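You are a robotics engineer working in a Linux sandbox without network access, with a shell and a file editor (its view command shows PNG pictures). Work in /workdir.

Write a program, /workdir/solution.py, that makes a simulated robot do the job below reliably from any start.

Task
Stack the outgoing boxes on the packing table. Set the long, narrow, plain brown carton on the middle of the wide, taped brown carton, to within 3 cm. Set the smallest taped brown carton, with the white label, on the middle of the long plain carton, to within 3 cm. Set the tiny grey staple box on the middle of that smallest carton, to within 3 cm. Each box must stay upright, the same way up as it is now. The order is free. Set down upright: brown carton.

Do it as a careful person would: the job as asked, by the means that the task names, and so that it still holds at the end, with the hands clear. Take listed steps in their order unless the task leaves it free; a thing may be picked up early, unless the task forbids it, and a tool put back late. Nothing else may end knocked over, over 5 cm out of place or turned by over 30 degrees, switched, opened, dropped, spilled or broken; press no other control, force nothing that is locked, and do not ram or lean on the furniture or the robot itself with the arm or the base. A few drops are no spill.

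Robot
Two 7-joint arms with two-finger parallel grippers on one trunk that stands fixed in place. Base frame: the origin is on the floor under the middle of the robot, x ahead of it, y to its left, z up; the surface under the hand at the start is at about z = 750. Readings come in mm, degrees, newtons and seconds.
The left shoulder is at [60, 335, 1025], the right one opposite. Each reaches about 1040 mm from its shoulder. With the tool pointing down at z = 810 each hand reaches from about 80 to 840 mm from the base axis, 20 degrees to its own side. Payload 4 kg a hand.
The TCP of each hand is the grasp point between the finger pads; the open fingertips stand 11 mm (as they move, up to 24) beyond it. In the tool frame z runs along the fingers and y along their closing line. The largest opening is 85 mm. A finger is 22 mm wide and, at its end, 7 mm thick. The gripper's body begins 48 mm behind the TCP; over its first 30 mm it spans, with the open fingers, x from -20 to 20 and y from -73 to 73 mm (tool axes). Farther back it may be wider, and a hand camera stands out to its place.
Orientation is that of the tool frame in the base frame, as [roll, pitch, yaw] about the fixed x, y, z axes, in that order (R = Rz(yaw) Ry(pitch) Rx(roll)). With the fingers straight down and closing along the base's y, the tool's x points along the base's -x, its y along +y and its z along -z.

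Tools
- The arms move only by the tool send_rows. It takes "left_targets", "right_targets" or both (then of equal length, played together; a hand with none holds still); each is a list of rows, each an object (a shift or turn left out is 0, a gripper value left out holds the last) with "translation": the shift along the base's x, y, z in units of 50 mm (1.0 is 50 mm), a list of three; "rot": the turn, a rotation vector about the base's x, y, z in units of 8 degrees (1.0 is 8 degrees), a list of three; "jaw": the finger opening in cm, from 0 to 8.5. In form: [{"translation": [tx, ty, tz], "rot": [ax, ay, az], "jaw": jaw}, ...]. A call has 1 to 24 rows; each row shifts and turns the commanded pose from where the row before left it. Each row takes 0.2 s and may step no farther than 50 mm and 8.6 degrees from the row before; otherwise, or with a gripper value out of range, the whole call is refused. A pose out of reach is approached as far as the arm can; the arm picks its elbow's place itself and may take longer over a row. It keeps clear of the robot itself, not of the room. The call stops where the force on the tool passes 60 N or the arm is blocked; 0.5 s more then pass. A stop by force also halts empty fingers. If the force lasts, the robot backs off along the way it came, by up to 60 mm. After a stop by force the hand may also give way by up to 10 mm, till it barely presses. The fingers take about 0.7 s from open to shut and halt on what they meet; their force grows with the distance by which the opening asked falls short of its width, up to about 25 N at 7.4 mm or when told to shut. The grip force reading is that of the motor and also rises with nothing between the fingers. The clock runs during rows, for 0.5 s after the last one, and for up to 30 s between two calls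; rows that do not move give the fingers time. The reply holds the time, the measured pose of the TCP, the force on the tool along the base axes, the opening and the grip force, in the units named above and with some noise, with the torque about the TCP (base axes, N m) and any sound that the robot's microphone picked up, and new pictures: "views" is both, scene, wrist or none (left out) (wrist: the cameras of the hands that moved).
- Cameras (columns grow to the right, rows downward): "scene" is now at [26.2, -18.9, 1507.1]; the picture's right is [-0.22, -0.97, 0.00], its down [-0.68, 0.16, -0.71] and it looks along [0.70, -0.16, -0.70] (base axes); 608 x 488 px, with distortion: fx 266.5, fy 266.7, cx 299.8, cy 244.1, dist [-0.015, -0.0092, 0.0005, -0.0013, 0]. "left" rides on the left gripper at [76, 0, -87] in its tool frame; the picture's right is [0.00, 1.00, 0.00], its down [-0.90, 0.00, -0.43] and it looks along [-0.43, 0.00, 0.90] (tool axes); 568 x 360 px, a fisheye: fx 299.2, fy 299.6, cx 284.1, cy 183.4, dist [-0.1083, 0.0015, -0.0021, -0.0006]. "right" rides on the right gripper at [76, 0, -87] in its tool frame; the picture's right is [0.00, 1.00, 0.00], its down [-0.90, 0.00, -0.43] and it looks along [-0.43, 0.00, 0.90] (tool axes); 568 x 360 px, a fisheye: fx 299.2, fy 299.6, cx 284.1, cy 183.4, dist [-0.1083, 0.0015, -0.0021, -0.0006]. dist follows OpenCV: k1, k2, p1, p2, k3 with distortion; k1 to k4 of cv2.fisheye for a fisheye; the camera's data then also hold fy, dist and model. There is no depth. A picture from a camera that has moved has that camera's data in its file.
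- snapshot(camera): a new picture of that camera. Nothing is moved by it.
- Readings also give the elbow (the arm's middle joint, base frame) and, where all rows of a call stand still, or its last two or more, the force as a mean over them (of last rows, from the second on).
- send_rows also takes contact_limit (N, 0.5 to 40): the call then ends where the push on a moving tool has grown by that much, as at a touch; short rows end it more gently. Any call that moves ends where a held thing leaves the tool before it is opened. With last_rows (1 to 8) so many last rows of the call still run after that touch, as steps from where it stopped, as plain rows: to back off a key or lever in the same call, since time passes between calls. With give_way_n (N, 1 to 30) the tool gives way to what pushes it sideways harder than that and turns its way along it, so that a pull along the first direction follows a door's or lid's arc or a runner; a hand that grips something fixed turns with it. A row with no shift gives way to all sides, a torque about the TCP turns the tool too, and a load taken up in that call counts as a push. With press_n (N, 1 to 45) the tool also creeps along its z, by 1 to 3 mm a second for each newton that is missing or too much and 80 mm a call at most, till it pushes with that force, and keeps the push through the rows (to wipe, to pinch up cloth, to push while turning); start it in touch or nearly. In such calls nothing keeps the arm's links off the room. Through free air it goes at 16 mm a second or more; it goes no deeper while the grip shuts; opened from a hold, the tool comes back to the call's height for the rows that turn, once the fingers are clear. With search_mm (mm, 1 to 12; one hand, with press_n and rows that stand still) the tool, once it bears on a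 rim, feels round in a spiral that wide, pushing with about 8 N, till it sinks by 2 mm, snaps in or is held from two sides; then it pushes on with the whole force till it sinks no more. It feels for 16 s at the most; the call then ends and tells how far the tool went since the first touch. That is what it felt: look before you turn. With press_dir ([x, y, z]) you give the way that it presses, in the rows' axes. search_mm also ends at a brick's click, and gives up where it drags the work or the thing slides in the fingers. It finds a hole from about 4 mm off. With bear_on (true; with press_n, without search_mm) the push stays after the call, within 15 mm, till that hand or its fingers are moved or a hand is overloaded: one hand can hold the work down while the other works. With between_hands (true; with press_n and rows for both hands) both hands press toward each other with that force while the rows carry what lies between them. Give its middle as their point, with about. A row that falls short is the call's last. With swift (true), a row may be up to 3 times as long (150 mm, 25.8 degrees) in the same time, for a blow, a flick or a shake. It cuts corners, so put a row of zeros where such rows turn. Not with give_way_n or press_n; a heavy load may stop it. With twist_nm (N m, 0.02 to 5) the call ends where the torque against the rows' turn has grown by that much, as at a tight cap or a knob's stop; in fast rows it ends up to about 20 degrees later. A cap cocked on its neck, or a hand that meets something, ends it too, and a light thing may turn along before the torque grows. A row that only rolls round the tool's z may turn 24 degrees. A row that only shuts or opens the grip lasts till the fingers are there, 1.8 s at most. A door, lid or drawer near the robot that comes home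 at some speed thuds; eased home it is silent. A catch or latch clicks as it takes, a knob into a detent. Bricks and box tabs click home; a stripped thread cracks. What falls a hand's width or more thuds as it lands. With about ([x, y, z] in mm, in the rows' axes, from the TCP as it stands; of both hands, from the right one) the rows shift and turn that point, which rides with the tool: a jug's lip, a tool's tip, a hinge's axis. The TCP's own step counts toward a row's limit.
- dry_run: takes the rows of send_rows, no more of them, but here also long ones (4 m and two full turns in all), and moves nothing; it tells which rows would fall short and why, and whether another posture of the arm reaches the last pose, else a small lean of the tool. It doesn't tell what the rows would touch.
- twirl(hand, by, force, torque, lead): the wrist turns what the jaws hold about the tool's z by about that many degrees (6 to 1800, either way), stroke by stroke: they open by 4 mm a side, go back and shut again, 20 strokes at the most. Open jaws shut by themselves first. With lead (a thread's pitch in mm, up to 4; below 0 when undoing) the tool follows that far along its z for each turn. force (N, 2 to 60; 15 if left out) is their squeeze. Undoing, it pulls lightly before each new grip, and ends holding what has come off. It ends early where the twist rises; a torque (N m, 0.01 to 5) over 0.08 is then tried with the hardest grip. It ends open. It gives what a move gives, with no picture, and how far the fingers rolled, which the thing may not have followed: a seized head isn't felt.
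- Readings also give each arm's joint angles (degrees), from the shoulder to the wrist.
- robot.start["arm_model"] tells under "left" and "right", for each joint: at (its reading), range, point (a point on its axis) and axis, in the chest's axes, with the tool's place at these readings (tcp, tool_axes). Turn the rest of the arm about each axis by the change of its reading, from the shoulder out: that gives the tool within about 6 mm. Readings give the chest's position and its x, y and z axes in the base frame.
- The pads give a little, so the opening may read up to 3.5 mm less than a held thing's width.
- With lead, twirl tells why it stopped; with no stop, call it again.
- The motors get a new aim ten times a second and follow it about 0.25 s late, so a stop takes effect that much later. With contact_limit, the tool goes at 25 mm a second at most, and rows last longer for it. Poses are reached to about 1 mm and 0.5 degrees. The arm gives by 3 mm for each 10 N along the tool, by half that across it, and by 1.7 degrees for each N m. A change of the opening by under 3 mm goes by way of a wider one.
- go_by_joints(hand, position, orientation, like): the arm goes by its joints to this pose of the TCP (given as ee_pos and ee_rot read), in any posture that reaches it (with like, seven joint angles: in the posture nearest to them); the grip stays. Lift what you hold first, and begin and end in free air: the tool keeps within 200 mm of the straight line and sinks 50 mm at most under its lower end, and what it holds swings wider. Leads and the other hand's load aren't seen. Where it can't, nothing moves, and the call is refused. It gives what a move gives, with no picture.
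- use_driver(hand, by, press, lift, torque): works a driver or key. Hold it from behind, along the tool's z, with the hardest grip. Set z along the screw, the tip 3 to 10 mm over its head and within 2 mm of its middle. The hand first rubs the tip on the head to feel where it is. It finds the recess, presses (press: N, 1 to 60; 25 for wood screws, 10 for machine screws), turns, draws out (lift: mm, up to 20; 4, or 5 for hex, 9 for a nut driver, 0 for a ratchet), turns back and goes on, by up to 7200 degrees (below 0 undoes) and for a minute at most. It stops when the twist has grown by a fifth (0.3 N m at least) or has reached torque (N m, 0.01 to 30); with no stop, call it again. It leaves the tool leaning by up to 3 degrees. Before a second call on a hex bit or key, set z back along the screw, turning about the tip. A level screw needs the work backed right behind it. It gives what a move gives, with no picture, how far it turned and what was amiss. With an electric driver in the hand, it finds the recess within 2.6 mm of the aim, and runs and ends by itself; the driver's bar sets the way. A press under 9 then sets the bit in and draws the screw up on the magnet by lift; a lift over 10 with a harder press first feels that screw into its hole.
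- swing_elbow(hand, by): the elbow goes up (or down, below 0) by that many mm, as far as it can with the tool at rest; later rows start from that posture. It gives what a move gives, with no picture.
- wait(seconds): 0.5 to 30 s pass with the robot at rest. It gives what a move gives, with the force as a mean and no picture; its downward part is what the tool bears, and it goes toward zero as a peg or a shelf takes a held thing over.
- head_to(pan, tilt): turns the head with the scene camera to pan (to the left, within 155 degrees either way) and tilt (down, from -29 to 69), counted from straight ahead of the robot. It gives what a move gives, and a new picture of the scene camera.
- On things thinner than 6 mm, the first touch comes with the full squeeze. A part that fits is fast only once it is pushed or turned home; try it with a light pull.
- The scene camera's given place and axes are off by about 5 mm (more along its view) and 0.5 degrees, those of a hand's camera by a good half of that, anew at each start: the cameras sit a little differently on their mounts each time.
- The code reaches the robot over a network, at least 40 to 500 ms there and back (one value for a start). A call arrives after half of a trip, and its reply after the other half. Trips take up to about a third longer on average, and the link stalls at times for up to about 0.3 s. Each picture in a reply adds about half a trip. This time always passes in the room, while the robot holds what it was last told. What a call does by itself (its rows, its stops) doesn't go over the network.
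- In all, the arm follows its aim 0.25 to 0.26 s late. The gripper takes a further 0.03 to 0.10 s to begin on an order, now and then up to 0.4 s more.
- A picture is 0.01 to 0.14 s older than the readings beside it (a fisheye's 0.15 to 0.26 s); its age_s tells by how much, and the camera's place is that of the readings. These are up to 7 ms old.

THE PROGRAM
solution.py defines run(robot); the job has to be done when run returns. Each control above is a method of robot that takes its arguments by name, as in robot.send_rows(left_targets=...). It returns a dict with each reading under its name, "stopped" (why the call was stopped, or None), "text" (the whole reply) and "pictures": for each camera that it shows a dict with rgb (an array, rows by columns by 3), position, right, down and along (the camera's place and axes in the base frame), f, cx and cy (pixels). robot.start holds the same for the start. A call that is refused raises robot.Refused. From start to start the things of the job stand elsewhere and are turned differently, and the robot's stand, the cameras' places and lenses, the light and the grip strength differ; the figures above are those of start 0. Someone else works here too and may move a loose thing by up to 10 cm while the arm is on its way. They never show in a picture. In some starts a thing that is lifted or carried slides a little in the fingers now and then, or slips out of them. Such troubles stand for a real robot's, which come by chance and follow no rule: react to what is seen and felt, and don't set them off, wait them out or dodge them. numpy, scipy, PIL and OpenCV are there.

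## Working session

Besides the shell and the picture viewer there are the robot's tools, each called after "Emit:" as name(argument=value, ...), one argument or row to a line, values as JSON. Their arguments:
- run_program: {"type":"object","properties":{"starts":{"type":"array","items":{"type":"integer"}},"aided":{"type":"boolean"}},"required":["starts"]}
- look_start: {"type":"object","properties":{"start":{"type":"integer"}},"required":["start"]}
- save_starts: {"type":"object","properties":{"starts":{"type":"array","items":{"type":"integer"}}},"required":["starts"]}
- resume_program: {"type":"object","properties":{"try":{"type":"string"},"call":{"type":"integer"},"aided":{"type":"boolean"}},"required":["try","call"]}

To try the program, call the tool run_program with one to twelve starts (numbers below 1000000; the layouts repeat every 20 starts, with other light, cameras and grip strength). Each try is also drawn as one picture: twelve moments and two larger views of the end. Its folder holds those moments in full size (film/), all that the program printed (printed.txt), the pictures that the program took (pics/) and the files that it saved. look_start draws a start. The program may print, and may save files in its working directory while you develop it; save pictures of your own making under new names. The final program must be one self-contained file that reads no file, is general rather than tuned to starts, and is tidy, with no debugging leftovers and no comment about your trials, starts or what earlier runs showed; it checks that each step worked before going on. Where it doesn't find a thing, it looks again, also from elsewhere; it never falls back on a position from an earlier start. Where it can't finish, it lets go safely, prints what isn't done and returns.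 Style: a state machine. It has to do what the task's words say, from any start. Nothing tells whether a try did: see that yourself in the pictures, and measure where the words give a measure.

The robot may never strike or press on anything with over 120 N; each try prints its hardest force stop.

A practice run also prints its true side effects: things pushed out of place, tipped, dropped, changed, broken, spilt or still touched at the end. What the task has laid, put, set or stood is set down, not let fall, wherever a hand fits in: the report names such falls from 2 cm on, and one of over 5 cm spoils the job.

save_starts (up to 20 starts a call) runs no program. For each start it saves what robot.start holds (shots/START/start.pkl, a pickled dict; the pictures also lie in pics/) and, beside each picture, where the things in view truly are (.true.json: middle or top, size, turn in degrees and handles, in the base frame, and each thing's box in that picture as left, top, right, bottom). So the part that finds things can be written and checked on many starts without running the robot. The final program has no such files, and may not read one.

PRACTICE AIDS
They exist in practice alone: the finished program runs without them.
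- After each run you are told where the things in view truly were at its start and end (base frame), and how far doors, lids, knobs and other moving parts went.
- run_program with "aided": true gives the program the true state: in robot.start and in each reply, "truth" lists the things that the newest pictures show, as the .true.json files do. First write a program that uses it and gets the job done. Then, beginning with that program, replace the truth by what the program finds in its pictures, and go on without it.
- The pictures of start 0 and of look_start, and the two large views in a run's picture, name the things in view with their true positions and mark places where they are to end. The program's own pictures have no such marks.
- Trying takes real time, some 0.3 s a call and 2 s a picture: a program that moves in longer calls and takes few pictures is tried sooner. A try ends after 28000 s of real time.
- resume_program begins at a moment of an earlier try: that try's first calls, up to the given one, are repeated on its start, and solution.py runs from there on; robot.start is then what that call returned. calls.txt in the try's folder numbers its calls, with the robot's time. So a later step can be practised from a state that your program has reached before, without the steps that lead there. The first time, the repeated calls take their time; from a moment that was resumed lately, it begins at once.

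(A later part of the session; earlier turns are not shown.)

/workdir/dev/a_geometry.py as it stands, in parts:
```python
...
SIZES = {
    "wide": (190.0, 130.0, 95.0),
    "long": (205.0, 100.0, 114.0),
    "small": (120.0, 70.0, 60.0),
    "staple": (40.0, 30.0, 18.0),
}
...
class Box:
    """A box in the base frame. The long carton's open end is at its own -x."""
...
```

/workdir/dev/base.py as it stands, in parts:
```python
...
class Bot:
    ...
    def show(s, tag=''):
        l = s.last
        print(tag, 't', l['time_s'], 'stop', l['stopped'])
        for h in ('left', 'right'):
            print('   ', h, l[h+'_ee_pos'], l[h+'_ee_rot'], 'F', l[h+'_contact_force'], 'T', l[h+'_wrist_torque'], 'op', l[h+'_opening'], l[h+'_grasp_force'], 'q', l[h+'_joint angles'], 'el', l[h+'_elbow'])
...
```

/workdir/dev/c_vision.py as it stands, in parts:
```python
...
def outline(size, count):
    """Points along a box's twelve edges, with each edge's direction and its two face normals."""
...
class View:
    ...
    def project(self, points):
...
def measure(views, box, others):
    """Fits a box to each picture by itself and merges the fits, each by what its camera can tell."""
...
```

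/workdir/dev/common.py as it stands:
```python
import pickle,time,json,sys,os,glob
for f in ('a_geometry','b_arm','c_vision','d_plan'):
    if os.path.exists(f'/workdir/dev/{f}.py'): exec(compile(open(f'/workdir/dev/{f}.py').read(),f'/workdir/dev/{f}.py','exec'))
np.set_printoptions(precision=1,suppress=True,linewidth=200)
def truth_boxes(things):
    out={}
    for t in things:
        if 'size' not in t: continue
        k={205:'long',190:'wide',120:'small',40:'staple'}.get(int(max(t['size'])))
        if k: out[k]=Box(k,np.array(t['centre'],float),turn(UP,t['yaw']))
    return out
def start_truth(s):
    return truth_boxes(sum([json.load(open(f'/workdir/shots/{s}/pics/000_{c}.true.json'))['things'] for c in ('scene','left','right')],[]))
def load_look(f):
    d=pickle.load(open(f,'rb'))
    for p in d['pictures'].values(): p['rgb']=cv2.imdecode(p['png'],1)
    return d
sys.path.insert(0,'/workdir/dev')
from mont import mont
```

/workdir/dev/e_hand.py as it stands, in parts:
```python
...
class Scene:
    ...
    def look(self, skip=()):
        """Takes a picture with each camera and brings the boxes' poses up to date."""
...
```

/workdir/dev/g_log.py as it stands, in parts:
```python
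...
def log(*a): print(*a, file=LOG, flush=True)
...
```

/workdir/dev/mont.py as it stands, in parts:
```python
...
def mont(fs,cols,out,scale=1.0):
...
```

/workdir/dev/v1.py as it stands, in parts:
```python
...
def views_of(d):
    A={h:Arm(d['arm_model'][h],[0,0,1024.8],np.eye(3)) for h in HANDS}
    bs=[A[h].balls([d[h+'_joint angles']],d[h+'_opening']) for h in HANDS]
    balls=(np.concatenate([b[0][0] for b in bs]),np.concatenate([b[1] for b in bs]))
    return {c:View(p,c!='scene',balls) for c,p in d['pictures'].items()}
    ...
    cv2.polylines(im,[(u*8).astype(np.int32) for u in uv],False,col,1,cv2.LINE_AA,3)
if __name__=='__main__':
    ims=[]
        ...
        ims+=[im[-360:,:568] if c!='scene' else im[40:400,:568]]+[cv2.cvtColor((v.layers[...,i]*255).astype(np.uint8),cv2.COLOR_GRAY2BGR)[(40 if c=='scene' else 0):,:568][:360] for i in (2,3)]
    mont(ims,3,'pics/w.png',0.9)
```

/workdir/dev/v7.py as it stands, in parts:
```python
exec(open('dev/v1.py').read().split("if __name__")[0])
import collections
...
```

Emit:
run_program(
  starts=[3,6,7,12,14,15,16,17,18,19,9,0],
  aided=true,
)

```text
start 3: the program ran to its end; ended at 294 s after 130 calls; force stops 0; side effects: none; picture: runs/009_start3/film.png
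truly, at the start (base frame, mm): open carton middle [470.0, 221.0, 807.0], turned -90.0 degrees; labelled carton middle [540.0, 1.0, 797.0], turned -21.0 degrees; labelled carton middle [434.0, -286.0, 780.0], turned -90.0 degrees; staple box middle [800.0, 41.0, 759.0], turned 42.0 degrees
truly, at the end (base frame, mm): open carton middle [542.0, 0.0, 902.0], turned -90.0 degrees; labelled carton middle [540.0, 1.0, 797.0], turned -21.0 degrees; labelled carton middle [545.0, -5.0, 989.0], turned -90.0 degrees; staple box middle [543.0, -5.0, 1028.0], turned 52.0 degrees
Done: the boxes are stacked.
stapleR stapleL longL smallR ['3', '3', '7']

start 6: the program ran to its end; ended at 297 s after 128 calls; force stops 0; side effects: none; picture: runs/009_start6/film.png
truly, at the start (base frame, mm): open carton middle [638.0, 416.0, 807.0], turned -90.0 degrees; labelled carton middle [563.0, 62.0, 797.0], turned -130.0 degrees; labelled carton middle [508.0, -347.0, 780.0], turned -90.0 degrees; staple box middle [776.0, -144.0, 759.0], turned 28.0 degrees
truly, at the end (base frame, mm): open carton middle [564.0, 61.0, 902.0], turned -92.0 degrees; labelled carton middle [563.0, 62.0, 797.0], turned -130.0 degrees; labelled carton middle [567.0, 65.0, 989.0], turned -105.0 degrees; staple box middle [569.0, 66.0, 1028.0], turned 12.0 degrees
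Done: the boxes are stacked.
stapleR stapleR longL smallR ['2', '2', '4']

start 7: the program ran to its end; ended at 448 s after 175 calls; force stops 0; side effects: none; picture: runs/009_start7/film.png
truly, at the start (base frame, mm): open carton middle [453.0, 359.0, 807.0], turned -90.0 degrees; labelled carton middle [551.0, 10.0, 797.0], turned 82.0 degrees; labelled carton middle [480.0, -187.0, 780.0], turned -90.0 degrees; staple box middle [734.0, -35.0, 759.0], turned 111.0 degrees
truly, at the end (base frame, mm): open carton middle [553.0, 13.0, 902.0], turned -90.0 degrees; labelled carton middle [551.0, 10.0, 797.0], turned 82.0 degrees; labelled carton middle [557.0, 13.0, 989.0], turned -91.0 degrees; staple box middle [557.0, 29.0, 1028.0], turned 125.0 degrees
Done: the boxes are stacked.
stapleR stapleR stapleR longL smallR smallR ['16', '2', '3']

start 12: the program ran to its end; ended at 355 s after 146 calls; force stops 0; side effects: none; picture: runs/009_start12/film.png
truly, at the start (base frame, mm): open carton middle [397.0, 346.0, 807.0], turned -90.0 degrees; labelled carton middle [485.0, 60.0, 797.0], turned 132.0 degrees; labelled carton middle [430.0, -166.0, 780.0], turned -90.0 degrees; staple box middle [713.0, 55.0, 759.0], turned -72.0 degrees
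truly, at the end (base frame, mm): open carton middle [484.0, 65.0, 902.0], turned -90.0 degrees; labelled carton middle [485.0, 60.0, 797.0], turned 132.0 degrees; labelled carton middle [484.0, 65.0, 989.0], turned -90.0 degrees; staple box middle [485.0, 67.0, 1028.0], turned -67.0 degrees
Done: the boxes are stacked.
stapleL stapleL stapleR longL smallR ['4', '1', '3']

start 14: the program ran to its end; ended at 351 s after 145 calls; force stops 0; side effects: none; picture: runs/009_start14/film.png
truly, at the start (base frame, mm): open carton middle [625.0, 386.0, 807.0], turned -90.0 degrees; labelled carton middle [673.0, -98.0, 797.0], turned -172.0 degrees; labelled carton middle [557.0, -306.0, 780.0], turned -90.0 degrees; staple box middle [854.0, -33.0, 759.0], turned -150.0 degrees
truly, at the end (base frame, mm): open carton middle [672.0, -97.0, 902.0], turned -86.0 degrees; labelled carton middle [673.0, -98.0, 797.0], turned -172.0 degrees; labelled carton middle [674.0, -91.0, 989.0], turned -135.0 degrees; staple box middle [674.0, -96.0, 1028.0], turned 161.0 degrees
Done: the boxes are stacked.
stapleL stapleL longL longL smallR ['4', '13', '2']

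start 15: the program ran to its end; ended at 251 s after 119 calls; force stops 0; side effects: none; picture: runs/009_start15/film.png
truly, at the start (base frame, mm): open carton middle [482.0, 391.0, 807.0], turned -90.0 degrees; labelled carton middle [639.0, -11.0, 797.0], turned -7.0 degrees; labelled carton middle [461.0, -131.0, 780.0], turned -90.0 degrees; staple box middle [824.0, -95.0, 759.0], turned -116.0 degrees
truly, at the end (base frame, mm): open carton middle [640.0, -12.0, 902.0], turned -89.0 degrees; labelled carton middle [639.0, -11.0, 797.0], turned -7.0 degrees; labelled carton middle [644.0, -13.0, 989.0], turned -105.0 degrees; staple box middle [646.0, -14.0, 1028.0], turned -131.0 degrees
Done: the boxes are stacked.
stapleR longL longL smallR ['5', '3', '1']

start 16: the program ran to its end; ended at 223 s after 96 calls; force stops 0; side effects: none; picture: runs/009_start16/film.png
truly, at the start (base frame, mm): open carton middle [497.0, 394.0, 807.0], turned -90.0 degrees; labelled carton middle [620.0, -71.0, 797.0], turned 10.0 degrees; labelled carton middle [523.0, -323.0, 780.0], turned -90.0 degrees; staple box middle [886.0, -71.0, 759.0], turned -63.0 degrees
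truly, at the end (base frame, mm): open carton middle [619.0, -72.0, 902.0], turned -90.0 degrees; labelled carton middle [620.0, -71.0, 797.0], turned 10.0 degrees; labelled carton middle [625.0, -71.0, 989.0], turned -90.0 degrees; staple box middle [629.0, -70.0, 1028.0], turned -47.0 degrees
Done: the boxes are stacked.
stapleR longL smallR ['6', '3', '3']

start 17: the program ran to its end; ended at 297 s after 127 calls; force stops 0; side effects: none; picture: runs/009_start17/film.png
truly, at the start (base frame, mm): open carton middle [479.0, 140.0, 807.0], turned -90.0 degrees; labelled carton middle [618.0, -171.0, 797.0], turned -167.0 degrees; labelled carton middle [587.0, -379.0, 780.0], turned -90.0 degrees; staple box middle [771.0, -131.0, 759.0], turned 27.0 degrees
truly, at the end (base frame, mm): open carton middle [621.0, -169.0, 902.0], turned -89.0 degrees; labelled carton middle [618.0, -171.0, 797.0], turned -167.0 degrees; labelled carton middle [623.0, -175.0, 989.0], turned -90.0 degrees; staple box middle [622.0, -175.0, 1028.0], turned 28.0 degrees
Done: the boxes are stacked.
stapleR stapleR longL smallR ['1', '1', '4']

start 18: the program ran to its end; ended at 220 s after 98 calls; force stops 0; side effects: none; picture: runs/009_start18/film.png
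truly, at the start (base frame, mm): open carton middle [510.0, 356.0, 807.0], turned -90.0 degrees; labelled carton middle [478.0, -60.0, 797.0], turned 158.0 degrees; labelled carton middle [442.0, -343.0, 780.0], turned -90.0 degrees; staple box middle [744.0, -143.0, 759.0], turned 95.0 degrees
truly, at the end (base frame, mm): open carton middle [477.0, -59.0, 902.0], turned -105.0 degrees; labelled carton middle [478.0, -60.0, 797.0], turned 158.0 degrees; labelled carton middle [479.0, -65.0, 989.0], turned -90.0 degrees; staple box middle [477.0, -63.0, 1028.0], turned 96.0 degrees
Done: the boxes are stacked.
stapleR longL smallR ['3', '1', '6']

start 19: the program ran to its end; ended at 293 s after 127 calls; force stops 0; side effects: none; picture: runs/009_start19/film.png
truly, at the start (base frame, mm): open carton middle [571.0, 451.0, 807.0], turned -90.0 degrees; labelled carton middle [609.0, -8.0, 797.0], turned 171.0 degrees; labelled carton middle [464.0, -243.0, 780.0], turned -90.0 degrees; staple box middle [785.0, -91.0, 759.0], turned -31.0 degrees
truly, at the end (base frame, mm): open carton middle [609.0, -12.0, 902.0], turned -91.0 degrees; labelled carton middle [609.0, -8.0, 797.0], turned 171.0 degrees; labelled carton middle [610.0, -13.0, 989.0], turned -105.0 degrees; staple box middle [610.0, -15.0, 1028.0], turned -46.0 degrees
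Done: the boxes are stacked.
stapleR stapleR longL smallR ['0', '3', '2']

start 9: the program ran to its end; ended at 273 s after 123 calls; force stops 0; side effects: none; picture: runs/009_start9/film.png
truly, at the start (base frame, mm): open carton middle [484.0, 321.0, 807.0], turned -90.0 degrees; labelled carton middle [538.0, 57.0, 797.0], turned 91.0 degrees; labelled carton middle [510.0, -272.0, 780.0], turned -90.0 degrees; staple box middle [663.0, 10.0, 759.0], turned -21.0 degrees; marker pen middle [660.0, -350.0, 759.0], turned -70.0 degrees
truly, at the end (base frame, mm): open carton middle [540.0, 59.0, 902.0], turned -90.0 degrees; labelled carton middle [538.0, 57.0, 797.0], turned 91.0 degrees; labelled carton middle [544.0, 57.0, 989.0], turned -89.0 degrees; staple box middle [542.0, 54.0, 1028.0], turned -7.0 degrees
Done: the boxes are stacked.
stapleR longL smallR smallR ['4', '3', '3']

start 0: the program ran to its end; ended at 401 s after 152 calls; force stops 0; side effects: none; picture: runs/009_start0/film.png
truly, at the start (base frame, mm): open carton middle [441.0, 166.0, 807.0], turned -90.0 degrees; labelled carton middle [581.0, -61.0, 797.0], turned 99.0 degrees; labelled carton middle [445.0, -218.0, 780.0], turned -90.0 degrees; staple box middle [814.0, -188.0, 759.0], turned 177.0 degrees; marker pen middle [660.0, -350.0, 759.0], turned -70.0 degrees
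truly, at the end (base frame, mm): open carton middle [588.0, -59.0, 902.0], turned -90.0 degrees; labelled carton middle [581.0, -61.0, 797.0], turned 99.0 degrees; labelled carton middle [589.0, -57.0, 989.0], turned -90.0 degrees; staple box middle [589.0, -60.0, 1028.0], turned 161.0 degrees
truly, parts that move: tape roll turns from 0 (shut) to 360 (open) degrees: 0 at the start, 0 to 0 on the way, 0 at the end
Done: the boxes are stacked.
stapleR longL longL smallR smallL ['11', '2', '16']
```

```bash
cd /workdir; cat > dev/events.py <<'EOF'
import sys,re,glob
NORMAL=['HOVER','CLOSE_IN','CLOSE_IN','GRIP','CARRY','SET_DOWN','LET_GO','WITHDRAW','SURVEY','CHOOSE']
for d in sys.argv[1:]:
    L=open(d+'/log.txt').read().split('\n')
    idx=[i for i,l in enumerate(L) if l.startswith('HOVER')]+[len(L)]
    print('=====',d)
    for l in L[:idx[0]]:
        if 'WRONG' in l or 'UNSEEN' in l or 'REFUSED' in l: print(l[:250])
    for n,(a,b) in enumerate(zip(idx,idx[1:])):
        seq=[l.split()[0] for l in L[a:b] if l[:1].isupper() and not l.startswith('REPORT')]
        again=b<len(L) and L[b].split()[1]==L[a].split()[1]
        flags=[l[:250] for l in L[a:b] if 'WRONG' in l or 'UNSEEN' in l or 'REFUSED' in l or 'heard' in l]
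        if seq!=NORMAL or again or flags:
            print('  line',a,L[a][6:],'|',' '.join(seq[1:]) if seq!=NORMAL else 'normal')
            for f in flags: print('     ',f)
EOF
python3 dev/events.py runs/009_*
```

```text
===== runs/009_start0
  line 46 long long->wide left pointing [0.35, -0.94, 0.0] closing [0.0, 0.0, 1.0] | CLOSE_IN CLOSE_IN GRIP LET_GO WITHDRAW SURVEY CHOOSE
         look 06 | wi [583. -61. 798.] y-81 q0.69 s7 e5 | lo [441. 164. 807.] y-90 q0.71 s6 e4 | sm [ 446. -219.  780.] y-90 q0.58 s8 e3 | st [ 454. -163.  759.] y-3 q0.48 s37 WRONG84  cpu 7.8
         look 07 | wi [585. -59. 798.] y-81 q0.65 s7 e5 | lo [443. 168. 807.] y-89 q0.70 s7 e4 | sm [ 446. -218.  780.] y-90 q0.59 s8 e3 | st [ 455. -163.  759.] y-3 q0.48 s37 WRONG84  cpu 7.8
         look 08 | wi [584. -59. 798.] y-81 q0.67 s7 e5 | lo [413.  72. 807.] y-90 q0.71 s7 e2 | sm [ 446. -218.  780.] y-90 q0.59 s8 e3 | st [ 454. -163.  759.] y-3 q0.48 s37 WRONG84  cpu 7.4
  line 70 long long->wide left pointing [-0.34, -0.94, 0.0] closing [0.0, 0.0, -1.0] | normal
         look 10 | wi [585. -60. 798.] y-81 q0.69 s8 e5 | lo [410.  68. 807.] y-90 q0.70 s5 e3 | sm [ 446. -219.  780.] y-90 q0.57 s8 e3 | st [ 454. -163.  759.] y-3 q0.47 s37 WRONG84  cpu 7.1
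         look 11 | wi [585. -59. 798.] y-81 q0.66 s8 e5 | lo [411.  71. 807.] y-90 q0.73 s6 e3 | sm [ 447. -218.  780.] y-90 q0.59 s8 e3 | st [ 455. -163.  759.] y-3 q0.48 s37 WRONG84  cpu 6.5
         look 12 | wi [585. -59. 798.] y-82 q0.66 s12 e5 | sm [ 444. -222.  780.] y-90 q0.60 s6 e3 | st [ 450. -164.  759.] y-3 q0.39 s33 WRONG83  cpu 6.7
         look 13 | wi [581. -64. 798.] y-81 q0.67 s9 e5 | lo [585. -58. 902.] y-90 q0.70 s7 e3 | sm [ 447. -219.  780.] y-90 q0.60 s7 e3 | st [ 456. -163.  759.] y-1 q0.45 s32 WRONG84  cpu 7.5
         look 14 | wi [587. -61. 798.] y-81 q0.66 s10 e5 | lo [593. -56. 902.] y-89 q0.66 s7 e3 | sm [ 449. -219.  780.] y-90 q0.59 s7 e3 | st [ 461. -170.  759.] y3 q0.53 s22 WRONG80  cpu 5.3
  line 103 small small->long right pointing [0.0, 0.0, -1.0] closing [-1.0, 0.0, 0.0] | normal
         look 15 | wi [584. -62. 798.] y-81 q0.66 s9 e5 | lo [590. -57. 902.] y-89 q0.62 s7 e3 | sm [ 445. -220.  780.] y-90 q0.61 s5 e3 | st [ 461. -170.  759.] y4 q0.52 s23 WRONG80  cpu 5.0
         look 16 | wi [587. -61. 798.] y-81 q0.64 s12 e5 | lo [593. -57. 902.] y-89 q0.64 s10 e3 | sm [ 444. -220.  780.] y-90 q0.61 s4 e2 | st [ 454. -167.  759.] y4 q0.52 s27 WRONG80  cpu 4.2
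         look 17 | wi [589. -63. 798.] y-80 q0.63 s15 e5 | lo [590. -59. 902.] y-89 q0.66 s8 e3 | st [ 742. -412.  759.] y-6 q0.40 s43 WRONG496  cpu 3.5
===== runs/009_start12
  line 11 staple staple->small left pointing [0.11, -0.33, -0.94] closing [0.95, 0.31, 0.0] | CLOSE_IN CLOSE_IN GRIP CARRY LET_GO WITHDRAW SURVEY CHOOSE
  line 37 staple staple->small left pointing [0.11, -0.32, -0.94] closing [0.95, 0.31, 0.0] | CLOSE_IN CLOSE_IN GRIP CARRY LET_GO WITHDRAW SURVEY CHOOSE
===== runs/009_start14
  line 11 staple staple->small left pointing [0.26, -0.83, -0.5] closing [-0.95, -0.3, 0.0] | CLOSE_IN CLOSE_IN GRIP CARRY LET_GO WITHDRAW SURVEY CHOOSE
  line 72 long long->wide left pointing [0.5, -0.86, 0.0] closing [0.0, 0.0, 1.0] | CLOSE_IN CLOSE_IN GRIP CARRY LET_GO WITHDRAW SURVEY CHOOSE
===== runs/009_start15
  line 44 long long->wide left pointing [0.5, -0.87, 0.0] closing [0.0, 0.0, 1.0] | CLOSE_IN CLOSE_IN GRIP LET_GO WITHDRAW SURVEY CHOOSE
===== runs/009_start16
===== runs/009_start17
  line 11 staple staple->small right pointing [0.15, 0.08, -0.98] closing [0.48, -0.88, 0.0] | CLOSE_IN CLOSE_IN GRIP CARRY LET_GO WITHDRAW SURVEY CHOOSE
  line 72 long long->wide left pointing [0.35, -0.94, 0.0] closing [0.0, 0.0, 1.0] | CLOSE_IN CLOSE_IN CLOSE_IN GRIP CARRY SET_DOWN LET_GO WITHDRAW SURVEY CHOOSE
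===== runs/009_start18
===== runs/009_start19
  line 11 staple staple->small right pointing [0.29, -0.18, -0.94] closing [-0.51, -0.86, 0.0] | CLOSE_IN CLOSE_IN GRIP CARRY LET_GO WITHDRAW SURVEY CHOOSE
  line 70 long long->wide left pointing [0.5, -0.87, 0.0] closing [0.0, 0.0, 1.0] | CLOSE_IN CLOSE_IN GRIP CARRY CARRY SET_DOWN LET_GO WITHDRAW SURVEY CHOOSE
===== runs/009_start3
  line 11 staple staple->small right pointing [0.38, 0.33, -0.87] closing [0.66, -0.75, 0.0] | CLOSE_IN CLOSE_IN GRIP CARRY LET_GO WITHDRAW SURVEY CHOOSE
          49.4 send r [629.4, -113.1, 903.3] [-0.3, -1.4, 0.7] 24.5 0.0 stopped in row 12 (right hand): the held thing left the tool; the commanded pose is now the measured one heard: thud
  line 74 long long->wide left pointing [0.35, -0.94, 0.0] closing [0.0, 0.0, 1.0] | CLOSE_IN CLOSE_IN GRIP CARRY CARRY SET_DOWN LET_GO WITHDRAW SURVEY CHOOSE
===== runs/009_start6
  line 11 staple staple->small right pointing [0.31, 0.15, -0.94] closing [0.44, -0.9, 0.0] | CLOSE_IN CLOSE_IN GRIP CARRY LET_GO WITHDRAW SURVEY CHOOSE
  line 72 long long->wide left pointing [0.5, -0.86, 0.0] closing [0.0, 0.0, 1.0] | CLOSE_IN CLOSE_IN GRIP CARRY CARRY SET_DOWN LET_GO WITHDRAW SURVEY CHOOSE
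===== runs/009_start7
  line 11 staple staple->small right pointing [0.32, 0.12, -0.94] closing [0.35, -0.94, 0.0] | CLOSE_IN CLOSE_IN GRIP CARRY LET_GO WITHDRAW SURVEY CHOOSE
          55.0 send r [486.8, -193.7, 902.5] [-0.3, 0.0, -0.6] 34.4 0.0 stopped in row 14 (right hand): the held thing left the tool; the commanded pose is now the measured one heard: thud
  line 40 staple staple->small right pointing [-0.28, 0.42, -0.87] closing [-0.83, -0.55, 0.0] | CLOSE_IN CLOSE_IN GRIP CARRY LET_GO WITHDRAW SURVEY CHOOSE
  line 135 small small->long right pointing [0.0, 0.17, -0.98] closing [-1.0, 0.01, 0.0] | CLOSE_IN CLOSE_IN GRIP CARRY LET_GO WITHDRAW SURVEY CHOOSE
===== runs/009_start9
  line 81 small small->long right pointing [-0.0, 0.17, -0.98] closing [-1.0, -0.0, 0.0] | CLOSE_IN CLOSE_IN GRIP CARRY LET_GO WITHDRAW SURVEY CHOOSE
```

```bash
cd /workdir; p(){ echo "--- $1"; sed -n "$2p" runs/009_start$1/log.txt | cut -c1-200 | grep -v "^[A-Z].*[a-z] $" ; }; p 12 22,32; p 12 48,58; p 14 22,32;  p 14 83,95; p 15 48,66; p 0 55,66; p 17 22,32; p 17 75,86; p 19 22,33; p 6 22,33; p 7 146,160; p 9 92,104
```

```text
--- 12
    48.0 send l [709.7, 70.0, 822.5] [-0.1, 0.5, -0.1] 62.6 0.1  
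    50.6 send l [715.2, 54.7, 780.0] [-0.8, -0.7, -0.5] 62.6 0.1  
    52.3 send l [715.3, 54.8, 780.3] [-1.3, 0.3, 2.3] 30.1 11.4  
    54.8 send l [715.5, 55.3, 867.2] [-1.0, -0.7, -0.5] 26.8 0.1  
      true staple [716.  56. 759. -72.   0.]
    56.1 send l [715.4, 55.3, 867.1] [0.4, 0.0, -0.3] 61.6 0.1  
    57.9 send l [709.1, 76.0, 928.7] [-0.3, 0.2, 0.5] 61.6 0.0  
   look 03 | wi [488.  61. 798.] y-48 q0.67 s6 e3 | lo [396. 355. 807.] y-90 q0.66 s11 e2 | sm [ 432. -166.  780.] y-90 q0.65 s6 e5 | st [719.  51. 759.] y-71 q0.67 s4 e6  cpu 4.4
--- 12
   112.7 send l [713.1, 69.6, 822.6] [-0.2, 0.1, -0.7] 61.6 0.1  
   115.3 send l [717.9, 55.9, 779.8] [0.9, -0.7, 0.2] 61.6 0.2  
   117.0 send l [718.0, 56.2, 780.5] [0.0, -0.6, 1.1] 30.0 12.0  
   119.0 send l [718.0, 55.8, 867.4] [-0.6, -0.1, 0.4] 30.0 11.3  
      true staple [717.  57. 846. -71.   0.]
   122.0 send l [538.2, -75.7, 868.2] [-2.2, -0.8, 0.8] 26.9 0.1 stopped in row 12 (left hand): the held thing left the tool; the commanded pose is now the measured one 
      true staple [618. -21. 759. -69.   0.]
   123.3 send l [539.9, -73.9, 868.4] [0.9, 0.3, 0.5] 61.6 0.0  
   125.1 send l [534.7, -50.2, 929.3] [0.2, 0.0, 0.0] 61.6 0.1  
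--- 14
    39.0 send l [837.4, 15.0, 796.1] [-0.1, -0.1, 0.2] 62.3 0.0  
    41.8 send l [850.1, -22.7, 774.9] [-0.1, 0.6, -0.3] 62.3 0.0  
    43.8 send l [850.4, -22.7, 776.0] [-0.1, 0.7, 0.4] 41.1 19.6  
      true staple [ 855.  -36.  759. -157.    0.]
    46.7 send l [851.6, -20.4, 898.0] [0.3, -0.3, -0.1] 36.8 0.0 stopped in row 7 (left hand): the held thing left the tool; the commanded pose is now the measured one 
      true staple [ 857.  -23.  759. -142.    0.]
    48.0 send l [851.5, -20.4, 897.6] [-0.3, -0.4, -1.4] 63.1 0.1  
    50.0 send l [833.7, 34.0, 929.4] [-0.3, 1.3, 0.0] 63.1 0.1  
   look 03 | wi [674. -95. 798.] y-172 q0.64 s6 e3 | lo [627. 392. 807.] y-90 q0.66 s12 e4 | sm [ 557. -304.  780.] y-90 q0.55 s7 e2 | st [857. -23. 759.] y-143 q0.60 s4 e0  cpu 4.5
--- 14
   170.1 send l [604.1, 515.7, 861.1] [-0.1, 0.2, -0.8] 42.5 0.1  
   173.0 send l [627.3, 474.7, 862.0] [0.4, 0.4, 0.5] 42.2 0.0  
   174.6 send l [627.4, 475.1, 862.4] [0.1, 0.2, 1.9] 2.9 36.5  
   177.4 send l [628.5, 475.1, 987.2] [-0.1, 0.3, 0.3] 0.0 27.8  
      true long [674. 384. 807. -86.   0.]
   178.9 send l [628.6, 475.0, 986.7] [0.4, -0.7, 0.3] 42.4 0.0  
   181.1 send l [581.8, 557.1, 986.0] [-1.4, -0.8, 0.0] 42.4 0.0  
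   look 12 | wi [676. -90. 798.] y-172 q0.66 s7 e3 | lo [676. 386. 807.] y-86 q0.70 s6 e3 | sm [ 560. -301.  780.] y-90 q0.50 s8 e3 | st [ 562. -305.  819.] y-154 q0.59 s6 e2  cpu 4.8
   189.0 send l [583.1, 557.8, 986.1] [-0.3, -0.3, 0.1] 42.4 0.0  
   193.3 go_b l [439.3, 390.0, 1189.8] [-0.2, 0.2, -0.2] 42.4 0.0  
--- 15
   look 06 | wi [643. -11. 798.] y-7 q0.64 s7 e2 | lo [483. 392. 807.] y-90 q0.71 s6 e4 | sm [ 462. -130.  780.] y-90 q0.63 s7 e2 | st [ 465. -130.  819.] y-115 q0.54 s7 e2  cpu 4.1
    86.0 send l [437.9, 562.3, 861.7] [-0.4, 0.1, 0.6] 42.1 0.0  
   look 07 | wi [644. -10. 798.] y-7 q0.60 s8 e2 | lo [482. 392. 807.] y-90 q0.53 s10 e4 | sm [ 462. -130.  780.] y-90 q0.62 s7 e2 | st [ 465. -130.  819.] y-115 q0.56 s7 e2  cpu 3.8
    91.5 send l [437.9, 562.3, 862.1] [0.2, -0.7, 0.9] 42.1 0.0  
    94.2 send l [463.5, 518.5, 862.4] [0.4, -0.5, 0.2] 42.1 0.1  
      true long [548. 330. 807. -89.   0.]
    96.7 send l [485.2, 479.5, 862.1] [0.0, 0.8, -0.2] 42.1 0.1  
    97.9 send l [485.9, 479.6, 862.5] [0.0, -0.9, -0.4] 0.0 22.0  
    99.1 send l [485.8, 479.5, 862.4] [-0.4, 0.5, 0.4] 42.5 0.0  
   101.1 send l [437.8, 561.7, 863.0] [0.8, -0.1, -0.2] 42.5 0.0  
   look 08 | wi [644. -10. 798.] y-7 q0.60 s8 e2 | lo [552. 329. 807.] y-90 q0.64 s8 e4 | sm [ 463. -130.  780.] y-90 q0.64 s6 e2 | st [ 465. -130.  819.] y-115 q0.53 s7 e2  cpu 4.7
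   107.7 send l [437.2, 561.4, 976.1] [0.0, 0.2, 0.1] 42.5 0.0  
   111.5 go_b l [440.3, 389.5, 1190.1] [0.1, 0.1, 0.0] 42.5 0.0  
--- 0
   121.2 send l [411.1, 342.4, 862.0] [-0.4, -0.1, 0.8] 42.4 0.0  
   124.0 send l [427.3, 295.4, 862.3] [-0.3, 0.8, -0.2] 42.4 0.1  
      true long [412.  70. 807. -90.   0.]
   126.7 send l [444.2, 252.6, 863.4] [1.3, 0.2, 0.0] 42.4 0.0  
   128.0 send l [444.3, 253.1, 863.3] [-0.2, -0.3, 0.2] 0.1 19.6  
   129.4 send l [444.3, 253.1, 863.3] [-0.5, -0.7, -0.5] 42.1 0.1  
   131.5 send l [412.4, 342.2, 864.1] [-0.1, 0.3, -0.2] 42.1 0.0  
   look 08 | wi [584. -59. 798.] y-81 q0.67 s7 e5 | lo [413.  72. 807.] y-90 q0.71 s7 e2 | sm [ 446. -218.  780.] y-90 q0.59 s8 e3 | st [ 454. -163.  759.] y-3 q0.48 s37 WRONG84  cpu 7.4
   141.6 send l [412.7, 340.1, 973.9] [-0.8, -0.2, 1.1] 42.1 0.0  
--- 17
    43.2 send r [762.3, -135.2, 823.1] [0.0, 0.1, -1.2] 61.8 0.0  
    46.0 send r [769.5, -132.8, 779.3] [-0.2, 1.0, 0.0] 61.8 0.2  
    47.5 send r [769.5, -132.8, 779.8] [-0.1, -0.3, 0.1] 30.1 6.8  
    49.0 send r [769.5, -132.8, 779.8] [0.0, -0.6, 0.5] 30.1 11.7  
    52.0 send r [770.0, -132.6, 902.9] [-0.9, -0.2, -0.3] 25.1 0.1 stopped in row 7 (right hand): the held thing left the tool; the commanded pose is now the measured one 
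    53.4 send r [770.0, -132.6, 902.8] [0.2, 0.2, -1.3] 62.0 0.0  
    55.5 send r [759.8, -137.5, 967.0] [-0.1, 0.0, 0.0] 62.0 0.0  
   look 03 | wi [ 621. -175.  798.] y-167 q0.62 s7 e4 | lo [482. 136. 807.] y-90 q0.67 s6 e3 | sm [ 593. -386.  780.] y-88 q0.56 s16 e3 | st [ 773. -131.  759.] y-152 q0.56 s5 e2  cpu 4.4
--- 17
   149.5 send l [447.2, 313.0, 974.0] [-0.6, -0.1, 0.0] 42.5 0.1  
   look 10 | wi [ 619. -170.  798.] y-167 q0.66 s6 e4 | lo [479. 135. 807.] y-90 q0.70 s6 e5 | sm [ 588. -380.  780.] y-90 q0.51 s9 e0 | st [ 587. -380.  819.] y-152 q0.57 s6 e0  cpu 4.8
   158.2 send l [445.3, 310.4, 862.4] [-0.9, -0.2, -0.5] 42.5 0.0  
      true long [509.  91. 807. -90.   0.]
      true long [521.  72. 807. -90.   0.]
      true long [523.  68. 807. -89.   0.]
   look 11 | wi [ 620. -169.  798.] y-167 q0.61 s7 e4 | lo [519.  68. 807.] y-90 q0.70 s7 e4 | sm [ 588. -380.  780.] y-90 q0.51 s9 e0 | st [ 586. -380.  819.] y-152 q0.61 s6 e0  cpu 5.2
   167.1 send l [486.5, 243.9, 862.8] [0.3, 0.4, -1.1] 42.5 0.1  
   look 12 | wi [ 619. -169.  798.] y-167 q0.64 s7 e4 | lo [524.  67. 807.] y-89 q0.72 s6 e2 | sm [ 588. -381.  780.] y-90 q0.50 s10 e0 | st [ 587. -380.  819.] y-152 q0.60 s6 e0  cpu 5.2
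--- 19
    41.0 send r [765.6, -79.6, 821.9] [-0.4, -0.7, -0.2] 62.7 0.0  
    43.5 send r [778.6, -87.2, 780.2] [-0.5, -0.4, 0.1] 62.7 0.1  
    45.2 send r [778.6, -87.2, 780.0] [0.2, -0.3, -0.3] 29.9 10.5  
    48.1 send r [778.7, -86.9, 867.4] [0.3, 0.2, -0.3] 26.9 0.0 stopped in row 6 (right hand): the held thing left the tool; the commanded pose is now the measured one 
    49.2 send r [778.7, -86.9, 867.3] [-0.5, 0.1, 0.5] 61.5 0.1  
    51.0 send r [759.4, -74.6, 928.5] [-0.1, -0.9, 0.5] 61.5 0.1  
   look 03 | wi [612. -10. 798.] y-9 q0.61 s7 e2 | lo [575. 451. 807.] y-90 q0.60 s8 e4 | sm [ 464. -246.  780.] y-90 q0.62 s9 e1 | st [785. -88. 759.] y-31 q0.56 s5 e2  cpu 4.1
    56.7 send r [752.9, -70.7, 973.3] [0.9, 1.2, 0.1] 61.5 0.0  
    64.8 go_b r [440.4, -389.6, 1190.0] [0.6, 0.3, 0.7] 61.5 0.1  
--- 6
    40.9 send r [757.0, -152.3, 822.2] [0.1, -0.6, -1.4] 62.2 0.1  
    43.6 send r [769.4, -145.3, 779.8] [0.1, -0.4, 0.6] 62.2 0.1  
    45.5 send r [769.5, -145.4, 780.0] [0.2, -0.1, 2.5] 29.9 9.4  
    47.6 send r [770.4, -147.1, 868.7] [0.8, -0.7, 0.1] 29.9 9.1  
      true staple [ 776. -144.  848.   27.    0.]
    50.0 send r [668.2, -226.2, 868.2] [0.8, -1.1, 0.5] 26.8 0.1 stopped in row 8 (right hand): the held thing left the tool; the commanded pose is now the measured one 
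      true staple [ 751. -165.  759.   27.    0.]
    51.5 send r [668.3, -224.4, 867.4] [-0.7, -0.8, -0.9] 61.5 0.0  
    53.4 send r [648.3, -233.0, 927.9] [-0.3, -1.0, -0.1] 61.5 0.1  
   look 03 | wi [565.  61. 798.] y-130 q0.57 s6 e3 | lo [644. 417. 807.] y-90 q0.68 s8 e6 | sm [ 514. -351.  780.] y-90 q0.63 s11 e1 | st [ 753. -162.  759.] y-152 q0.65 s4 e4  cpu 4.3
--- 7
   333.4 send r [482.2, -194.6, 836.0] [-0.6, -0.5, -0.2] 85.2 0.0  
   336.3 send r [483.3, -186.9, 791.9] [0.8, 0.3, -0.4] 85.2 0.0  
   337.6 send r [483.2, -187.0, 792.2] [-0.2, -0.4, 0.4] 69.1 7.2  
      true small [ 483. -187.  780.  -91.    0.]
      true staple [ 484. -174.  819.  123.    0.]
   339.0 send r [483.2, -187.0, 792.3] [0.3, -0.2, 0.2] 69.1 11.8  
   341.6 send r [484.1, -185.5, 913.4] [-0.9, 0.7, 3.0] 64.4 0.3 stopped in row 8 (right hand): the held thing left the tool; the commanded pose is now the measured one 
   343.1 send r [483.5, -185.9, 910.9] [0.2, 0.1, 0.4] 85.3 0.1  
   345.3 send r [483.7, -199.6, 978.3] [0.2, -0.9, -0.4] 85.3 0.1  
   look 21 | wi [558.   8. 798.] y-98 q0.67 s9 e5 | lo [559.   7. 902.] y-90 q0.57 s10 e4 | sm [ 488. -190.  780.] y-91 q0.59 s4 e4 | st [ 489. -175.  819.] y-55 q0.60 s6 e5  cpu 3.9
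   352.9 send r [482.6, -207.4, 1066.3] [0.0, -0.1, 0.4] 85.3 0.2  
   363.5 go_b r [440.3, -390.3, 1189.9] [0.2, -0.2, 0.5] 85.3 0.0  
--- 9
   168.9 send r [510.9, -275.6, 835.5] [-0.6, -0.1, 0.4] 85.3 0.1  
   171.4 send r [510.8, -268.1, 791.7] [0.1, -0.7, -0.4] 85.3 0.0  
   172.4 send r [510.4, -268.2, 792.0] [-1.0, 0.8, 1.3] 69.5 7.6  
   173.4 send r [511.2, -268.2, 792.1] [0.4, 0.7, 0.4] 69.0 11.8  
   175.6 send r [511.6, -268.0, 905.0] [0.6, 0.8, 1.2] 64.8 0.1 stopped in row 8 (right hand): the held thing left the tool; the commanded pose is now the measured one 
      true staple [ 510. -274.  819.   -7.    0.]
   176.6 send r [511.3, -268.2, 903.8] [-0.1, -0.3, 0.4] 84.5 0.1  
   178.4 send r [510.8, -280.6, 971.3] [0.2, -0.5, -0.1] 84.5 0.0  
   look 13 | wi [540.  56. 798.] y-88 q0.70 s10 e4 | lo [544.  58. 902.] y-89 q0.62 s9 e2 | sm [ 512. -268.  780.] y-89 q0.62 s4 e2 | st [ 511. -271.  819.] y-7 q0.53 s6 e3  cpu 5.5
   185.7 send r [510.1, -289.3, 1066.6] [-0.4, 0.5, 0.3] 84.5 0.1  
```

```bash
cd /workdir; cat > dev/show.py <<'EOF'
exec(open('dev/v1.py').read().split("if __name__")[0])
# show.py look.pkl name [zoom] : crops round the box, truth green, belief magenta
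ims=[]
name=sys.argv[1]; R=int(sys.argv[2])
for f in sys.argv[3:]:
    d=load_look(f); V=views_of(d); T=truth_boxes(d['truth']); B={n:Box(n,*v) for n,v in d['belief'].items()}
    ref=(T.get(name) or B[name])
    for c,v in V.items():
        im=d['pictures'][c]['rgb'][...,::-1].copy(); u=v.project(ref.pos[None,None])[0,0].astype(int)
        k=240//R
        M=np.float32([[k,0,240-k*u[0]],[0,k,240-k*u[1]]])
        big=cv2.warpAffine(im,M,(480,480),flags=cv2.INTER_CUBIC)
        for D,col in ((T,(0,255,0)),(B,(255,0,255))):
            if name in D:
                b=D[name]; uv=v.project(outline(SIZES[name],12)[0]@b.rot.T+b.pos).reshape(12,-1,2)*k+M[:,2]
                cv2.polylines(big,[(p*8).astype(np.int32) for p in uv],False,col,1,cv2.LINE_AA,3)
        cv2.putText(big,f[9:]+' '+c,(3,14),0,0.5,(0,255,255),1); ims.append(big)
        for lab,D in (('true',T),('belief',B)):
            if name in D:
                s=measure([v],D[name],[b for n,b in B.items() if n!=name]); print(f[9:],c,lab,'q%.2f v%.2f'%(s.quality,s.in_sight))
mont(ims,3,'pics/w.png')
EOF
python3 dev/show.py staple 60 runs/009_start0/look_05.pkl runs/009_start0/look_06.pkl runs/009_start0/look_16.pkl
```

```text
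start0/look_05.pkl scene true q0.67 v1.00
start0/look_05.pkl scene belief q0.67 v1.00
start0/look_05.pkl left true q0.49 v1.00
start0/look_05.pkl left belief q0.50 v1.00
start0/look_05.pkl right true q0.44 v0.49
start0/look_05.pkl right belief q0.43 v0.63
start0/look_06.pkl scene true q0.67 v1.00
start0/look_06.pkl scene belief q0.63 v0.50
start0/look_06.pkl left true q0.38 v1.00
start0/look_06.pkl left belief q0.00 v0.00
start0/look_06.pkl right true q0.42 v0.61
start0/look_06.pkl right belief q0.00 v0.00
start0/look_16.pkl scene true q0.64 v0.61
start0/look_16.pkl scene belief q0.62 v0.49
start0/look_16.pkl left true q0.45 v1.00
start0/look_16.pkl left belief q0.64 v0.27
start0/look_16.pkl right true q0.61 v1.00
start0/look_16.pkl right belief q0.00 v0.00
```

View /workdir/pics/w.png

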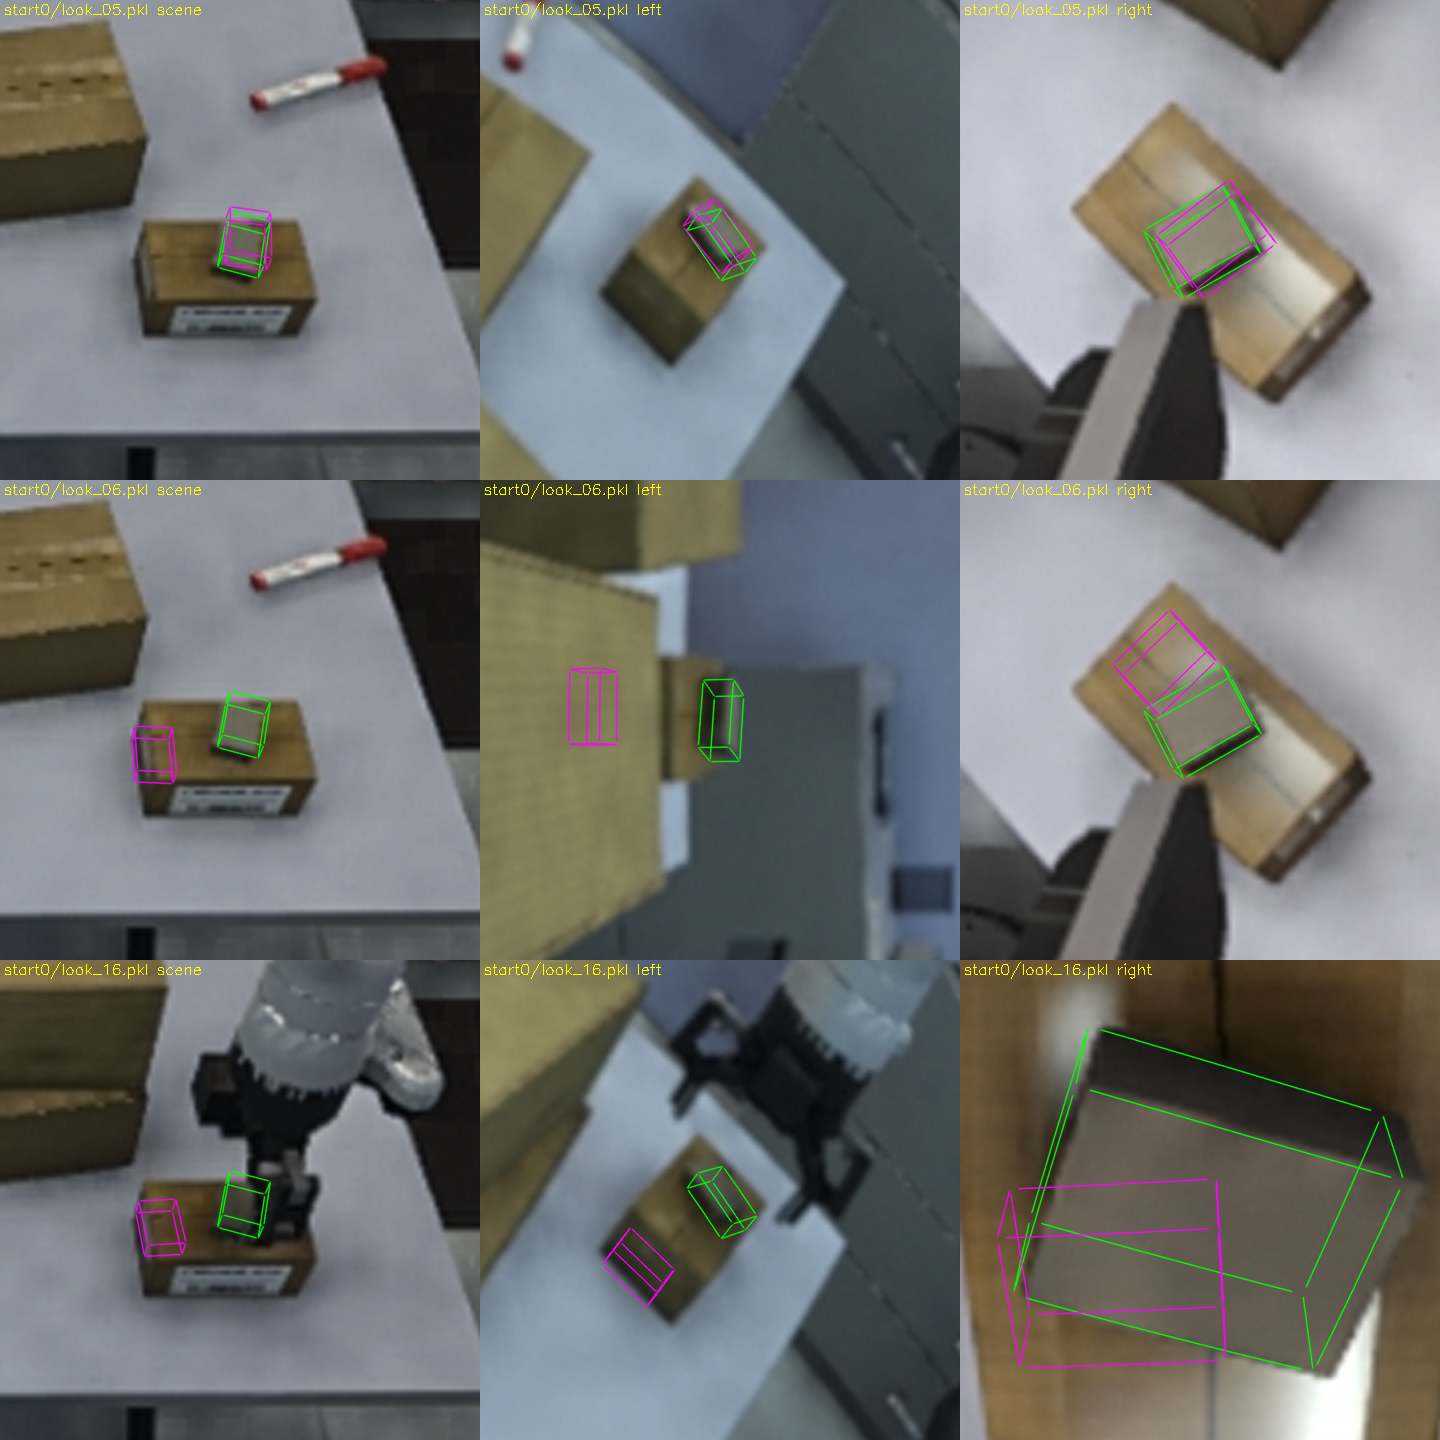

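```bash
cd /workdir; ls runs | tr '\n' ' '; echo; for d in runs/006* runs/007*; do echo == $d; tail -n 25 $d/printed.txt | cut -c1-200; done; echo; for d in runs/004* runs/005*; do echo -n "$d: "; grep " shut " $d/log.txt | sed 's/.*\] \([0-9.]* [0-9.]*\) .*/\1/' | tr '\n' '|'; echo; done
```

```text
002_start0 003_start0 004_start0 004_start14 004_start9 005_start1 005_start10 005_start11 005_start12 005_start14 005_start2 005_start3 005_start4 005_start5 005_start6 005_start7 005_start8 006_start14 007_start14 008_start11 008_start13 009_start0 009_start12 009_start14 009_start15 009_start16 009_start17 009_start18 009_start19 009_start3 009_start6 009_start7 009_start9 
== runs/006_start14
shut 793.3 64.9 34.4 2.6
up 811.8 64.9 34.1 -1.7
64.9 34.4
down 793.2 64.9 34.3 1.6
open 793.1 84.8 0.1 0.4
shut 794.0 63.6 36.4 1.8
up 812.8 63.6 35.9 -1.9
63.6 36.2
down 794.0 63.6 35.8 1.1
open 792.8 85.5 0.0 -0.3
shut 793.6 62.9 38.5 2.8
up 811.5 62.9 38.0 -0.5
62.9 37.6
down 793.7 62.9 37.6 1.0
open 792.6 84.8 0.0 -0.7
shut 793.6 61.9 39.1 0.7
up 813.4 61.9 38.4 -0.5
61.9 38.6
down 793.3 61.9 38.8 2.9
open 792.5 85.1 0.2 0.3
up 893.3 85.1 0.0 -0.1
== runs/007_start14
ask 6.9 792.0 70.2 2.2 1.0 None
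    70.2 2.0
open 792.0 85.4 0.0 -0.7 None
ask 6.8 792.2 69.5 7.1 0.5 None
    69.5 7.1
open 792.2 85.0 0.1 0.3 None
ask 6.7 792.4 69.3 7.6 1.6 None
    69.3 7.5
open 792.4 85.2 0.1 -0.4 None
ask 6.6 792.7 69.3 15.5 2.8 None
    69.3 15.1
open 792.1 85.5 0.1 -0.1 None
ask 792.5 69.6 7.5 0.7 None
ask 6.65 792.7 69.2 14.4 0.3 None
up 1017.5 69.2 13.7 -2.6 None
69.2 13.7
open 1017.4 85.2 0.0 0.2 None
t joints allow a turn about the tool's z of: [100.0, -310.0]
chest position: [-0.1, 0.2, 1024.8]
chest axes: [[1.0, 0.0, 0.0], [0.0, 1.0, 0.0], [0.0, 0.0, 1.0]]
head pan, tilt: [0.0, 49.9]
heard: thud
ask empty 1017.2 66.4 0.0 0.9 None

runs/004_start0: 
runs/004_start14: 
runs/004_start9: 
runs/005_start1: 29.9 20.4|3.3 15.8|68.7 21.3|
runs/005_start10: 30.2 34.5|2.8 28.8|68.4 33.0|
runs/005_start11: 30.0 31.0|3.0 26.2|2.8 25.6|68.5 30.0|
runs/005_start12: 29.8 29.7|2.8 25.2|68.4 29.4|
runs/005_start14: 41.2 41.5|2.7 36.1|64.7 34.9|63.9 36.7|63.3 38.3|62.1 38.7|
runs/005_start2: 30.3 28.5|3.0 23.0|68.5 26.9|
runs/005_start3: 30.3 20.8|39.9 20.0|2.7 16.3|68.6 20.4|68.9 20.5|
runs/005_start4: 40.2 29.0|2.8 23.8|68.5 28.7|
runs/005_start5: 29.9 40.0|2.7 34.8|68.1 39.1|
runs/005_start6: 30.1 25.2|29.9 24.7|2.6 20.1|3.4 19.5|2.6 19.7|68.4 24.6|
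runs/005_start7: 30.0 25.2|30.1 25.0|2.7 20.1|68.5 24.3|
runs/005_start8: 30.0 35.7|3.1 30.5|66.9 31.9|grep: runs/004_start0/log.txt: No such file or directory
grep: runs/004_start14/log.txt: No such file or directory
grep: runs/004_start9/log.txt: No such file or directory
```

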